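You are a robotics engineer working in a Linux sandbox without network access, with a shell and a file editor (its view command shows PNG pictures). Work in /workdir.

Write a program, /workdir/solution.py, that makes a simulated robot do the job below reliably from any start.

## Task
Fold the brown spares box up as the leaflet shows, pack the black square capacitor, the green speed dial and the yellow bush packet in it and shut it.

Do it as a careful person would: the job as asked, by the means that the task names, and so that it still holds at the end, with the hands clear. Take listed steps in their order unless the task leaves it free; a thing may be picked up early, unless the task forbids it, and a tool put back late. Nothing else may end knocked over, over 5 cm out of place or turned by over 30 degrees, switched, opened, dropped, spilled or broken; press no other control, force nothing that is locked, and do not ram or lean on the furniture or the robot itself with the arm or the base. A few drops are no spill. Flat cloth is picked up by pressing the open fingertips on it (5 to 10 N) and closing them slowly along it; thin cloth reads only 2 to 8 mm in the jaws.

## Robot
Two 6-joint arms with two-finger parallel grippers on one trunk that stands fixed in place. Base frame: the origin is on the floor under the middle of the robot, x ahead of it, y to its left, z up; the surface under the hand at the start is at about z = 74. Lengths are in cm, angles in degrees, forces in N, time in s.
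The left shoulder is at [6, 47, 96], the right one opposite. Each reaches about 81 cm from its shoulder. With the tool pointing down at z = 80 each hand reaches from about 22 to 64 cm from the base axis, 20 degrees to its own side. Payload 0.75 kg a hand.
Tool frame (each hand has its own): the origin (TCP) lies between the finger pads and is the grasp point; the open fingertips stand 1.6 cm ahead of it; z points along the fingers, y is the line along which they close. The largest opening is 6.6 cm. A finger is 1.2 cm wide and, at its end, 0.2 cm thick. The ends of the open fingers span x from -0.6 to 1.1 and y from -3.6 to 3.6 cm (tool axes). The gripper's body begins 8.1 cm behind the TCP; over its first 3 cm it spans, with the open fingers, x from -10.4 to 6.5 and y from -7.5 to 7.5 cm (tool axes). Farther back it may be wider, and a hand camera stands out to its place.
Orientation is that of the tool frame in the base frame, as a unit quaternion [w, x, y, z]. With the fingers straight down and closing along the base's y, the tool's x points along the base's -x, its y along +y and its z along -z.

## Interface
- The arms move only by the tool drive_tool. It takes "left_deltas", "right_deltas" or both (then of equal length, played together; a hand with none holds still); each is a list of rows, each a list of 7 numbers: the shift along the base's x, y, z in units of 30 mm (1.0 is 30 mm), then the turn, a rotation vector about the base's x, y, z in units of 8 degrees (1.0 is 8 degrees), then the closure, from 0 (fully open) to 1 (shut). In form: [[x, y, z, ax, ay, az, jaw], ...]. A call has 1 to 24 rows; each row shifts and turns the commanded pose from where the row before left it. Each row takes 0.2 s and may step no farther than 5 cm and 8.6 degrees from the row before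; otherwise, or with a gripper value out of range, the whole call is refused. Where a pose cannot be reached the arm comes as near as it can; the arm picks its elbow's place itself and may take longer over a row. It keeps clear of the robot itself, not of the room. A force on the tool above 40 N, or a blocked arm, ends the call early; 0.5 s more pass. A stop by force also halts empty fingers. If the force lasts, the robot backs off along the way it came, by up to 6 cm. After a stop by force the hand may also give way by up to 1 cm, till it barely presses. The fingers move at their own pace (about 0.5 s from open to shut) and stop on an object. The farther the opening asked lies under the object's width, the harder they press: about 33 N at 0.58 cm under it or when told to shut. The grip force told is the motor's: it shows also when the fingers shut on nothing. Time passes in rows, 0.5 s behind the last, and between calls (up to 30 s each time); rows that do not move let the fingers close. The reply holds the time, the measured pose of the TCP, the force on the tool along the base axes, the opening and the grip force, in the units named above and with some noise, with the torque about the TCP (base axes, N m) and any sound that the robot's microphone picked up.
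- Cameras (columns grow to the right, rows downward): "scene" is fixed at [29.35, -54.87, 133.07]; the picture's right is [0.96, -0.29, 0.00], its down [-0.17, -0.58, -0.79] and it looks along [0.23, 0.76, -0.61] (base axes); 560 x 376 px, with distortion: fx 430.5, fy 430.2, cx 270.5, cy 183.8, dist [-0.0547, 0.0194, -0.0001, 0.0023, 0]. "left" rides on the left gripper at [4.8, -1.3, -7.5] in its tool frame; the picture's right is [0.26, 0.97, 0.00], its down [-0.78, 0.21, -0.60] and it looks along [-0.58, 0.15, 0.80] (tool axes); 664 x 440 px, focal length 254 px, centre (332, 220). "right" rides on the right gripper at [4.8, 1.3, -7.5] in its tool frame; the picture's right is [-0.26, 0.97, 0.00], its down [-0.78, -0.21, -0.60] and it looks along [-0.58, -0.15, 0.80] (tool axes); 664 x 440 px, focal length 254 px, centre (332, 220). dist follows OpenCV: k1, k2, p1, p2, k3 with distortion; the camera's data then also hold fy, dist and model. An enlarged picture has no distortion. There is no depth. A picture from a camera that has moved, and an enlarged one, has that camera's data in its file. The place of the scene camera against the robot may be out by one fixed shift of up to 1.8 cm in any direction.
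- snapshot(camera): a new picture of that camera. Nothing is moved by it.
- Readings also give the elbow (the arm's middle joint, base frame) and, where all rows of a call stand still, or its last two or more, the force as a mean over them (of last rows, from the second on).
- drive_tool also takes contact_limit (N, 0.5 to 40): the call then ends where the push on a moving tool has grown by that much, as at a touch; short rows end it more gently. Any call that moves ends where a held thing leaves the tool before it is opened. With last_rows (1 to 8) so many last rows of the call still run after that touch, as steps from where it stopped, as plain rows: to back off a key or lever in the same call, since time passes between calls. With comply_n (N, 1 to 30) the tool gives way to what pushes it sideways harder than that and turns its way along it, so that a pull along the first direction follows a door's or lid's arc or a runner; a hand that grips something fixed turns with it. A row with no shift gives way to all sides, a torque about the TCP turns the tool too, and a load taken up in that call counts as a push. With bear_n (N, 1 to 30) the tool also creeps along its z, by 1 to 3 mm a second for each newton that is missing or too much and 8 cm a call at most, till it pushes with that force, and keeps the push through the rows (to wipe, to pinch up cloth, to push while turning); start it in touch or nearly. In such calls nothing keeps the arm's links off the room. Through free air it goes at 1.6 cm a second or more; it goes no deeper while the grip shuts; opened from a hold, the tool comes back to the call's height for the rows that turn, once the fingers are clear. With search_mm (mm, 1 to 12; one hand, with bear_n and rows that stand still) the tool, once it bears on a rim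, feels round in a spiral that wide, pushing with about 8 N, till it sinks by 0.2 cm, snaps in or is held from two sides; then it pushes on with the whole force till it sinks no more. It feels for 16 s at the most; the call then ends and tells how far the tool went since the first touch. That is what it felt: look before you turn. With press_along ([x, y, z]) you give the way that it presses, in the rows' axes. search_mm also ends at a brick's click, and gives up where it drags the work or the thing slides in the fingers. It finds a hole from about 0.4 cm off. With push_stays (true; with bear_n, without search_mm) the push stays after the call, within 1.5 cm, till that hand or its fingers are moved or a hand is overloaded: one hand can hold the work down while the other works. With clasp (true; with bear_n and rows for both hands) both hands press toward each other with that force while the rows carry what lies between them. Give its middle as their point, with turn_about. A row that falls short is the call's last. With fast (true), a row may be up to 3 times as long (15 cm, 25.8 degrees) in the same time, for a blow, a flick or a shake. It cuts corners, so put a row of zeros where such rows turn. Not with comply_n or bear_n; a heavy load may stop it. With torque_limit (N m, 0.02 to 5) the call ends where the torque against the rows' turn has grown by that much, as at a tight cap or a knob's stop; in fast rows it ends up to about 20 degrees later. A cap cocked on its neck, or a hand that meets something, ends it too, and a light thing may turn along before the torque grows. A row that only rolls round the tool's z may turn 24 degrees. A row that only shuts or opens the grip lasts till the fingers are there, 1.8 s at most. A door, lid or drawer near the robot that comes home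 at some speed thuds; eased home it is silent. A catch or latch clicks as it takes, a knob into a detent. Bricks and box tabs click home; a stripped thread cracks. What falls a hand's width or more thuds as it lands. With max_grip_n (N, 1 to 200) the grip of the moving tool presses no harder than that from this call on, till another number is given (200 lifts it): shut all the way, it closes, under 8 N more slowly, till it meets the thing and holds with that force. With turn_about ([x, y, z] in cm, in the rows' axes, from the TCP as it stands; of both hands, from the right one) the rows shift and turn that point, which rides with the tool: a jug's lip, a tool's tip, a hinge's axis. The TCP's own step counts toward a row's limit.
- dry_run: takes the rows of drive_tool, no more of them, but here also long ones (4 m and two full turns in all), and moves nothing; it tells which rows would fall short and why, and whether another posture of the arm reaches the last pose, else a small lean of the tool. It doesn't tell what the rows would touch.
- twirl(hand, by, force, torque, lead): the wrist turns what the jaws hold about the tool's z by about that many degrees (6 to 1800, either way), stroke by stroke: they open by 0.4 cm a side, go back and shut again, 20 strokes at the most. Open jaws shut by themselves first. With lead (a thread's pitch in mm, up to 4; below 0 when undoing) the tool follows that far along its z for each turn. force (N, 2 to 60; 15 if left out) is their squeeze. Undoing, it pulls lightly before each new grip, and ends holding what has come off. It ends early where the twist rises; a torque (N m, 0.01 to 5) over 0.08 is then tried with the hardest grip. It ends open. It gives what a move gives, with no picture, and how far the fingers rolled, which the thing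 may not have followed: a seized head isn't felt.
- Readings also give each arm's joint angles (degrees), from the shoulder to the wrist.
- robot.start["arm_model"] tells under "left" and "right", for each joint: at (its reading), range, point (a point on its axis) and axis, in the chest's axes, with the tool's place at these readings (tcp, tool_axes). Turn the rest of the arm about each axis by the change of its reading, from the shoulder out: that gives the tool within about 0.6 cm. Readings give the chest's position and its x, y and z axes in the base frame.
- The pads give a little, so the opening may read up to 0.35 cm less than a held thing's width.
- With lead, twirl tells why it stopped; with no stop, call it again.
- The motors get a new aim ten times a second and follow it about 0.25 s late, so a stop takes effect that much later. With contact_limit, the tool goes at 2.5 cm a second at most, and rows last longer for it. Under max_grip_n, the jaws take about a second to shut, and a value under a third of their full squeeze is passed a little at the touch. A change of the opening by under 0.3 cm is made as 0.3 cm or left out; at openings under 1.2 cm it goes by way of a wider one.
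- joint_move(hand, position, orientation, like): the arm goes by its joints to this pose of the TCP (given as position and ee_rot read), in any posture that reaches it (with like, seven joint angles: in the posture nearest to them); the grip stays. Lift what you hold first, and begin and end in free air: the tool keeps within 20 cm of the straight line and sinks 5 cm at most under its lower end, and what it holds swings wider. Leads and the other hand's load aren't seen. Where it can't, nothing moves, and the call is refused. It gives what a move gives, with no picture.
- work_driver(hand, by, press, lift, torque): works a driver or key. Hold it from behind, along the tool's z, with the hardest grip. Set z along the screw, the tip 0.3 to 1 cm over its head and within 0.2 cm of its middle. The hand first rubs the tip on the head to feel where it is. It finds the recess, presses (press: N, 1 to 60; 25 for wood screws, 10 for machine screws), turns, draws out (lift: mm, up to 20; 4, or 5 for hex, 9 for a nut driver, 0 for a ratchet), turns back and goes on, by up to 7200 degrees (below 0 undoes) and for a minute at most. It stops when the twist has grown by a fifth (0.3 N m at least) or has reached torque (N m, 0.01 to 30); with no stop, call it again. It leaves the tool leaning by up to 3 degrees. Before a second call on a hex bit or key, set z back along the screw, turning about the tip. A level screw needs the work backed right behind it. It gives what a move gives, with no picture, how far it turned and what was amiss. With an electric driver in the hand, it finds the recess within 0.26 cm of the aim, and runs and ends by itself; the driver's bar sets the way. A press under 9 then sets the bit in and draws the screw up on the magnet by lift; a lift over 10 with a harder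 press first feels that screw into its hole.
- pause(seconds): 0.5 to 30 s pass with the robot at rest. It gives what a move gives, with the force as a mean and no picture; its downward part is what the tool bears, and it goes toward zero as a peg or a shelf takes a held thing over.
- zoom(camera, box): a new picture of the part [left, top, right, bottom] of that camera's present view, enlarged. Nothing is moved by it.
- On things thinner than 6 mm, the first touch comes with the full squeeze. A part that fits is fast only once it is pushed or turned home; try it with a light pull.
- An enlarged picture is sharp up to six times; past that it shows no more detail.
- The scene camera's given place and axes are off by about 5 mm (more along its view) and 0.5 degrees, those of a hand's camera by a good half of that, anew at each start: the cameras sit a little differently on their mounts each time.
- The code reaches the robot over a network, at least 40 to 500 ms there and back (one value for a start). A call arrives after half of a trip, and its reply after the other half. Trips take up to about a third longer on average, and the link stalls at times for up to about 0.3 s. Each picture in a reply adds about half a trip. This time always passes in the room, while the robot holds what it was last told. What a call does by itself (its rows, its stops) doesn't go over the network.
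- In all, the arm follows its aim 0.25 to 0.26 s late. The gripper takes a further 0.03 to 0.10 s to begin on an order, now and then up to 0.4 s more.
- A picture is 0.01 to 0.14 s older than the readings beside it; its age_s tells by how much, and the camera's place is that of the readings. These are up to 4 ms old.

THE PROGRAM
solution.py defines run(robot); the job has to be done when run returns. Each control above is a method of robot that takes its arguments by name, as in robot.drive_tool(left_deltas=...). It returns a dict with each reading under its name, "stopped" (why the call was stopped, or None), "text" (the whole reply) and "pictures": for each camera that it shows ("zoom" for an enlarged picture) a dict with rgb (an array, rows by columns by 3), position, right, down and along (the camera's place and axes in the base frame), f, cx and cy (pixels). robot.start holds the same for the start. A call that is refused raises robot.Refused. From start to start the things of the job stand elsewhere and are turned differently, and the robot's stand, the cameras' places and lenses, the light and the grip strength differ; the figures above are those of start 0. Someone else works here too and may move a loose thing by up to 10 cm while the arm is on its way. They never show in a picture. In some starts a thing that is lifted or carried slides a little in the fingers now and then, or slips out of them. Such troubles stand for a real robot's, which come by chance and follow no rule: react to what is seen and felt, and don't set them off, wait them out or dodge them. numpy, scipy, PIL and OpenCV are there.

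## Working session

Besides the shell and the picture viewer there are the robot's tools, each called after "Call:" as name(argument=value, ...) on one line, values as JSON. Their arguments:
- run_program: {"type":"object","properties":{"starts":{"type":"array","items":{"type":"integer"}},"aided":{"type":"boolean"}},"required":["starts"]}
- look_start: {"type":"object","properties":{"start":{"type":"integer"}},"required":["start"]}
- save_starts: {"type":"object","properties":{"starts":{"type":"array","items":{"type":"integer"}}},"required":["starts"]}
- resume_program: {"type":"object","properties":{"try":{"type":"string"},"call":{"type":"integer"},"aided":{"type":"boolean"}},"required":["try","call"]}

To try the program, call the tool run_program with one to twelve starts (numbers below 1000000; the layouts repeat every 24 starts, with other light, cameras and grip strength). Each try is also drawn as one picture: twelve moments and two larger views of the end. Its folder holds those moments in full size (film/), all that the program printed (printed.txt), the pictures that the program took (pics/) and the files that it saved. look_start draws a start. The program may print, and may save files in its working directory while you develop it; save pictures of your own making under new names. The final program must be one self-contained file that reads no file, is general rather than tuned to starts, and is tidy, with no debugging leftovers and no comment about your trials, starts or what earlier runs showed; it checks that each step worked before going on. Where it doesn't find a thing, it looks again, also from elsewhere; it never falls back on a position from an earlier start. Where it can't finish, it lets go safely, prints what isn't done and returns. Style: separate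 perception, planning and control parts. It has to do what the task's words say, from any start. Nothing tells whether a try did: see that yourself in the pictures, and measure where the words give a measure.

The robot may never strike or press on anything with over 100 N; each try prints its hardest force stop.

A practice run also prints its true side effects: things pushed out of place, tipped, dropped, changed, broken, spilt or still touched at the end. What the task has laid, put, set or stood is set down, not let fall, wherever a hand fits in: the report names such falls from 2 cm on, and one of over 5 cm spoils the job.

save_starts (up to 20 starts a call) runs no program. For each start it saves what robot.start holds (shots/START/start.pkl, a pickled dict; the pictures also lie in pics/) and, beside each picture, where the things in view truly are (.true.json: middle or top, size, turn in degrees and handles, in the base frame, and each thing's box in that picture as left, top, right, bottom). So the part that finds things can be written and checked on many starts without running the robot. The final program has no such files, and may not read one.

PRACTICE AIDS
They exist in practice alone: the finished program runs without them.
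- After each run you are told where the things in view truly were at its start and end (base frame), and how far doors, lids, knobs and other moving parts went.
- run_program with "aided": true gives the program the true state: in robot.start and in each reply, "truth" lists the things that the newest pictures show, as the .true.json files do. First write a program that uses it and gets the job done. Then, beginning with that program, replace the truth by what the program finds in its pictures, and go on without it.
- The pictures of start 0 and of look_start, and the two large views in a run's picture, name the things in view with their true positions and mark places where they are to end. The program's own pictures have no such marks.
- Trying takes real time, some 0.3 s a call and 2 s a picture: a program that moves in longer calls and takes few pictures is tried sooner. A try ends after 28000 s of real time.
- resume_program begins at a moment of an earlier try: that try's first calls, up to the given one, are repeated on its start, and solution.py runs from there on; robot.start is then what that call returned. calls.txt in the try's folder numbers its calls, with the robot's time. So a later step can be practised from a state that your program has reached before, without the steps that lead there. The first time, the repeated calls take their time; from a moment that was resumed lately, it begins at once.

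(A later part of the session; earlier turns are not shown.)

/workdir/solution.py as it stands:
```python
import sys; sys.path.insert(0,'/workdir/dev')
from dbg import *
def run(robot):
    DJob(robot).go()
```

```bash
cd /workdir/dev; ls; wc -l geom.py plan.py see.py ctl.py job.py
```

```text
C
L
M
R.pkl
R26.pkl
S
__pycache__
a.png
all0.png
all1.png
b.png
build.py
cal.pkl
chk.py
ctl.py
ctl_083.py
ctl_084.py
ctl_087.py
ctl_090.py
ctl_old.py
dbg.py
dbg_old.py
e.py
e1.py
e10.py
e11.py
e12.py
e13.py
e14.py
e15.py
e16.py
e2.py
e3.py
e4.py
e5.py
e6.py
e7.py
e8.py
e9.py
ed.py
geo.py
geom.py
geom_084.py
geom_087.py
geom_090.py
job.py
job_081.py
job_083.py
job_084.py
job_086.py
job_087.py
job_090.py
job_old.py
kin.py
last
lay.py
lib0.py
lib1.py
lib2.py
lib3.py
m.png
mont.py
mp.py
o1.txt
o2.txt
opt.py
plan.py
plan_083.py
plan_084.py
plan_086.py
plan_087.py
plan_090.py
plan_old.py
s1.py
s10.py
s11.py
s12.py
s13.py
s14.py
s15.py
s16.py
s17.py
s18.py
s19.py
s2.py
s20.py
s21.py
s22.py
s23.py
s24.py
s25.py
s26.py
s3.py
s4.py
s5.py
s6.py
s7.py
s8.py
s9.py
see.py
see_083.py
see_084.py
see_086.py
see_087.py
see_090.py
solution_090.py
stub
t.py
t10.py
t11.py
t12.py
t13.py
t14.py
t2.py
t3.py
t4.py
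t5.py
t6.py
t7.py
t8.py
t9.py
vis0.py
x.py
   268 geom.py
   509 plan.py
   501 see.py
   247 ctl.py
   552 job.py
  2077 total
```

```bash
cd /workdir; ls runs | tail -30; cd dev; cat build.py; cat S
```

```text
090_start127
090_start128
090_start134
091_start124
092_start124
093_start120
093_start124
093_start129
093_start130
093_start131
093_start132
093_start133
093_start135
093_start136
093_start137
093_start138
093_start139
094_start129
095_start129
095_start140
095_start141
095_start142
095_start143
095_start144
095_start145
095_start146
095_start147
095_start148
095_start149
095_start150
import re,ast
HEAD='''"""Folds the spares box, packs the three parts into it and shuts it.

The parts of this file: models of the box and the arms, planning, perception, control, and the job itself."""
import re
from collections import Counter
from collections.abc import Callable
from contextlib import suppress
from copy import copy
from dataclasses import dataclass, replace
from itertools import product, takewhile

import cv2
import numpy as np
from scipy.ndimage import gaussian_filter1d, uniform_filter1d
from scipy.optimize import minimize
from scipy.spatial.distance import cdist
from scipy.spatial.transform import Rotation
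'''
parts=[]
for f in ('geom','plan','see','ctl','job'):
    lines=open(f'/workdir/dev/{f}.py').read().split('\n')
    for l in lines:
        if re.match(r'(from|import) ',l) and '*' not in l:
            for n in re.split(r',\s*',l.split('import ')[1]): assert n in HEAD,l
    parts.append('\n'.join(l for l in lines if not re.match(r'(from|import) ',l)).strip('\n'))
src=HEAD+'\n\n'+'\n\n\n'.join(parts)+'\n'
tree=ast.parse(src)
defs=[n.name for n in ast.walk(tree) if isinstance(n,(ast.FunctionDef,ast.ClassDef))]+[t.id for n in tree.body if isinstance(n,ast.Assign) for u in n.targets for t in ast.walk(u) if isinstance(t,ast.Name)]
print('unused:',[d for d in defs if len(re.findall(r'\b'+d+r'\b',src))<2 and d!='run'])
top=[n.name for n in tree.body if hasattr(n,'name')]+[t.id for n in tree.body if isinstance(n,ast.Assign) for u in n.targets for t in ast.walk(u) if isinstance(t,ast.Name)]
print('twice:',{d for d in top if top.count(d)>1},'lines',src.count('\n'),'widest',max(map(len,src.split('\n'))))
open('/workdir/solution.py','w').write(src)
#!/bin/bash
# S run [width]: only look lines / stops of one run
cd /workdir; for d in runs/$1*; do echo "## $d"; grep -v '^G\|^PRINT.*stopped in' $d/log.txt | sed -e 's/the force on the tool passed its limit at//; s/(the readings are.*//' | cut -c1-${2:-150} | sed -z 's/\(> [^\n]*\)\n/\1 /g'; grep -A40 Traceback $d/printed.txt | tail -5; done
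```

```bash
cd /workdir/dev; grep -h PRINT ../runs/095_*/log.txt | grep -v "stopped in" | cut -c1-160 | sort | uniq -c | sort -rn | head -30; python build.py; cp ../solution.py solution_095.py; sed -n 1,290p ../solution.py
```

```text
      1 PRINT 979.8 While trying to pack the yellow bush packet: it is not where it was
      1 PRINT 683.0 While trying to raise the front wall: the box has moved
      1 PRINT 644.5 While trying to raise the front wall: the box has moved
      1 PRINT 607.5 While trying to raise the front wall: the box has moved
unused: []
twice: set() lines 2077 widest 146
"""Folds the spares box, packs the three parts into it and shuts it.

The parts of this file: models of the box and the arms, planning, perception, control, and the job itself."""
import re
from collections import Counter
from collections.abc import Callable
from contextlib import suppress
from copy import copy
from dataclasses import dataclass, replace
from itertools import product, takewhile

import cv2
import numpy as np
from scipy.ndimage import gaussian_filter1d, uniform_filter1d
from scipy.optimize import minimize
from scipy.spatial.distance import cdist
from scipy.spatial.transform import Rotation


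class Trouble(Exception):
    """A step could not be carried out."""


# ---------------------------------------------------------------- geometry

X, Y, UP = np.eye(3)
ZERO = np.zeros(3)
TABLE_Z = 74.0


def vec(*values):
    return np.array(values, float)


def unit(v):
    return np.asarray(v, float) / np.linalg.norm(v)


def rotation(rotvec):
    return Rotation.from_rotvec(rotvec).as_matrix()


def rotvec(matrix):
    return Rotation.from_matrix(matrix).as_rotvec()


def turn(axis, degrees):
    return rotation(unit(axis) * np.radians(degrees))


def _about_z(a):
    c, s = np.cos(a), np.sin(a)
    return np.array([[c, -s, 0], [s, c, 0], [0, 0, 1]])


def _about_y(a):
    c, s = np.cos(a), np.sin(a)
    return np.array([[c, 0, s], [0, 1, 0], [-s, 0, c]])


def frame(z, y):
    """The axes whose z is given and whose y is as near as can be to the given one."""
    z = unit(z)
    y = unit(np.asarray(y, float) - z * (z @ y))
    return np.column_stack([np.cross(y, z), y, z])


def sind(degrees):
    return np.sin(np.radians(degrees))


def cosd(degrees):
    return np.cos(np.radians(degrees))


def wrap(degrees):
    return (degrees + 180) % 360 - 180


# ---------------------------------------------------------------- the box
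# Box frame: origin on the table under the middle of the base, y toward the lid, z up.

CARD = 0.3
HALF = 8.15
WALL = 5.3
EAR_Y = 7.82
WING_X = 7.7
FLAP_Y = 28.76


def _strip(x0, y0, x1, y1):
    return [(-x0, y0), (x0, y0), (x1, y1), (-x1, y1)]


def _panels():
    """name: (parent, a point of its crease, the crease's axis, outline when flat)"""
    inner = [(7.84, -14.14), (7.5, -18.95), (6.2, -18.95), (6.1, -19.25), (3.0, -19.25), (2.9, -18.95)]
    panels = {
        'base': (None, (0, 0), X, _strip(HALF, -HALF, HALF, HALF)),
        'front': ('base', (0, -HALF), -X, _strip(8.28, -HALF, 8.28, -13.47)),
        'top': ('front', (0, -13.47), -X, _strip(7.84, -13.47, 7.84, -14.14)),
        'inner': ('top', (0, -14.14), -X, inner + [(-x, y) for x, y in inner[::-1]]),
        'back': ('base', (0, HALF), X, _strip(HALF, HALF, HALF, 13.46)),
        'lid': ('back', (0, 13.46), X, _strip(WING_X, 13.46, WING_X, FLAP_Y)),
        'flap': ('lid', (0, FLAP_Y), X, _strip(7.2, FLAP_Y, 6.05, 33.25)),
    }
    ear = [(8.44, EAR_Y), (13.21, EAR_Y), (13.21, 11.6), (12.2, 13.7), (8.44, 13.7)]
    wing = [(7.7, 14.2), (8.45, 14.3), (9.35, 14.8), (10.3, 15.85), (11.05, 17.15), (12.1, 18.95),
            (12.15, 26.4), (7.7, 27.95)]
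    for end, s in (('near', -1), ('far', 1)):
        side = [(s * HALF, -EAR_Y), (s * 13.4, -EAR_Y), (s * 13.4, EAR_Y), (s * HALF, EAR_Y)]
        panels[end + ' side'] = ('base', (s * HALF, 0), -s * Y, side)
        panels[end + ' front ear'] = (end + ' side', (0, -EAR_Y), -X, [(s * x, -y) for x, y in ear])
        panels[end + ' back ear'] = (end + ' side', (0, EAR_Y), X, [(s * x, y) for x, y in ear])
        panels[end + ' wing'] = ('lid', (s * WING_X, 0), -s * Y, [(s * x, y) for x, y in wing])
    return panels


PANELS = _panels()
CREASES = list(PANELS)[1:]
SIDES = ('far side', 'near side')
WALLS = ('front', 'top', 'inner')


def panel_poses(angles):
    """For each panel the turn and shift that take it from the flat blank to where these creases put it."""
    poses = {}
    for name, (parent, point, axis, _) in PANELS.items():
        if parent is None:
            poses[name] = (np.eye(3), ZERO)
            continue
        pivot = vec(*point, CARD / 2)
        own = turn(axis, angles.get(name, 0.0))
        R, t = poses[parent]
        poses[name] = (R @ own, R @ (pivot - own @ pivot) + t)
    return poses


class Box:
    """Where the box lies and how far each crease is folded."""

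    def __init__(self, x, y, yaw, angles=None):
        self.origin, self.yaw, self.axes = vec(x, y, TABLE_Z), yaw, turn(UP, yaw)
        self.angles = dict.fromkeys(CREASES, 0.0) | (angles or {})

    def at(self, x, y, z=0.0):
        return self.origin + self.axes @ vec(x, y, z)

    def local(self, point):
        return self.axes.T @ (point - self.origin)

    def folded(self, angles):
        return Box(*self.origin[:2], self.yaw, self.angles | angles)

    def shifted(self, shift):
        return Box(*(self.origin + shift)[:2], self.yaw, self.angles)

    def is_near(self, x, y, yaw, degrees):
        return np.linalg.norm(self.origin[:2] - (x, y)) < 4 and abs(self.yaw - yaw) < degrees

    def covers(self, point, margin=0.0):
        """Whether the point is over the base, and by this margin within its walls."""
        return np.abs(self.local(point)[:2]).max() < HALF - margin

    def rims(self, without=()):
        """Points along the edges of all that stands up from the table."""
        points = [vec(0, 0, -50)[None]]
        for name, (R, t) in panel_poses(self.angles).items():
            corners = np.array([R @ vec(x, y, CARD / 2) + t for x, y in PANELS[name][3]])
            if name not in without and corners[:, 2].max() > 1.0:
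                points += [np.linspace(a, b, int(np.linalg.norm(b - a)) + 2)
                           for a, b in zip(corners, np.roll(corners, -1, 0))]
        return np.vstack(points) @ self.axes.T + self.origin


@dataclass
class Item:
    """A thing to pack: a block to grip, perhaps on a round foot; the squeeze that it bears; and where it was seen."""
    name: str
    colour: str
    size: tuple
    foot: float
    squeeze: float
    place: np.ndarray = None
    yaw: float = 0.0

    def tipped(self):
        length, width, height = self.size
        return replace(self, size=(length, height, width))

    def parts(self):
        """The corners of its convex parts."""
        length, width, height = self.size
        parts = [[(x * length / 2, y * width / 2, z) for z in (height, 0) for x, y in ((1, 1), (-1, 1), (-1, -1), (1, -1))]]
        if self.foot:
            parts.append([(self.foot * cosd(a), self.foot * sind(a), z) for z in (0.4, 0) for a in range(0, 360, 24)])
        return [np.array(part) @ _about_z(np.radians(self.yaw)).T + self.place for part in parts]


ITEMS = (Item('black square capacitor', 'black', (4.7, 2.9, 1.9), 0.0, 14),
         Item('green speed dial', 'green', (3.7, 0.9, 1.9), 2.0, 14),
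         Item('yellow bush packet', 'yellow', (5.0, 3.2, 1.8), 0.0, 7))


# ---------------------------------------------------------------- the arms

SHOULDER = {'left': vec(6, 47, 96), 'right': vec(6, -47, 96)}
JOINT_SIGN = {'left': vec(-1, 1, 1, -1, 1, -1), 'right': np.ones(6)}
JOINT_HIGH = vec(175, 70, 178, 175, 126, 175)
UPPER_ARM, FOREARM, HAND = vec(6, 0, 30), 30.0, 20.0
OTHER = {'left': 'right', 'right': 'left'}
CAMERA = {'left': vec(4.8, -1.3, -7.5), 'right': vec(4.8, 1.3, -7.5)}
OPEN = 6.6


@dataclass
class Step:
    """Where the working fingertip is to go; what is left out stays as it is."""
    point: np.ndarray = None
    axes: np.ndarray = None
    width: float = None
    push: np.ndarray = None
    rows: int = 1


def fingertip(finger, width):
    """The tip of one pad (finger 1 or -1), or the point between the two (0), in the tool frame."""
    return vec(0.25, finger * width / 2, 1.6)


def gripper_balls(side, width):
    """The gripper, but for its fingertips, as balls (x, y, z, radius) in the tool frame."""
    balls = [(0.1, s * (width / 2 + 0.7 * r), z, r) for s in (1, -1) for z, r in ((-4, 1.2), (-7, 1.8))]
    balls += [(-0.3, y, -9.8, 2.2) for y in (-5.5, -2.75, 0, 2.75, 5.5)]
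    balls += [(0, 0, z, 3.5) for z in (-13, -16.5, -20)]
    balls += [(-8, 0, -11.7, 2.9), (-4.5, 0, -12.5, 2.3), (4.8, CAMERA[side][1], -8.3, 2.0)]
    return np.array(balls)


def finger_balls(width):
    return np.array([(0.25 + a * x, s * (width / 2 + r), z, r) for s in (1, -1) for a in (1, -1)
                     for x, z, r in ((0.4, 1.1, 0.3), (0.9, -0.6, 0.5), (1.3, -2.4, 0.8), (1.6, -4.0, 1.1))])


def chain(side, joints):
    """Tool position and axes, and the axis and a point of each joint."""
    q = np.radians(joints) * JOINT_SIGN[side]
    shoulder = SHOULDER[side]
    R1 = _about_z(q[0])
    R2 = R1 @ _about_y(q[1])
    R3 = R2 @ _about_y(q[2])
    R4 = R3 @ _about_z(q[3])
    R5 = R4 @ _about_y(q[4])
    R6 = R5 @ _about_z(q[5])
    elbow = shoulder + R2 @ UPPER_ARM
    wrist = elbow + R3[:, 2] * FOREARM
    axes = np.array([UP, R1[:, 1], R1[:, 1], R3[:, 2], R4[:, 1], R5[:, 2]]) * JOINT_SIGN[side][:, None]
    return wrist + R6[:, 2] * HAND, R6, axes, np.array([shoulder, shoulder, elbow, wrist, wrist, wrist])


def forward(side, joints):
    return chain(side, joints)[:2]


def jacobian(side, joints, point=ZERO):
    p, R, axes, pivots = chain(side, joints)
    return np.vstack([np.cross(axes, p + R @ point - pivots).T, axes.T])


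def inverse(side, p, R):
    """Joint angles for a tool pose, elbow up; None where it is out of reach."""
    w = p - R[:, 2] * HAND - SHOULDER[side]
    upper, offset = np.linalg.norm(UPPER_ARM), np.arctan2(UPPER_ARM[0], UPPER_ARM[2])
    c = (w @ w - upper ** 2 - FOREARM ** 2) / (2 * upper * FOREARM)
    if abs(c) > 1:
        return None
    bend, waist = np.arccos(c), np.arctan2(w[1], w[0])
    lift = np.arctan2(np.hypot(w[0], w[1]), w[2]) - np.arctan2(FOREARM * np.sin(bend), upper + FOREARM * c)
    M = (_about_z(waist) @ _about_y(lift + bend)).T @ R
    q = [waist, lift - offset, bend + offset, np.arctan2(M[1, 2], M[0, 2]), np.arccos(np.clip(M[2, 2], -1, 1)),
         np.arctan2(M[2, 1], -M[2, 0])]
    return np.degrees(q) * JOINT_SIGN[side]


# ---------------------------------------------------------------- planning

PLATFORM_X, PLATFORM_Z = 19.5, 85.0      # the robot's own body, with the room that it wants
CLEAR_Z = TABLE_Z + 9                    # fingertips travel at least this high
WORK_Y = (-17, 50)                       # the stretch of the table that is free
SOLID_Y = -7.5                           # right of this a fingertip may sink into the gap between two tables
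```

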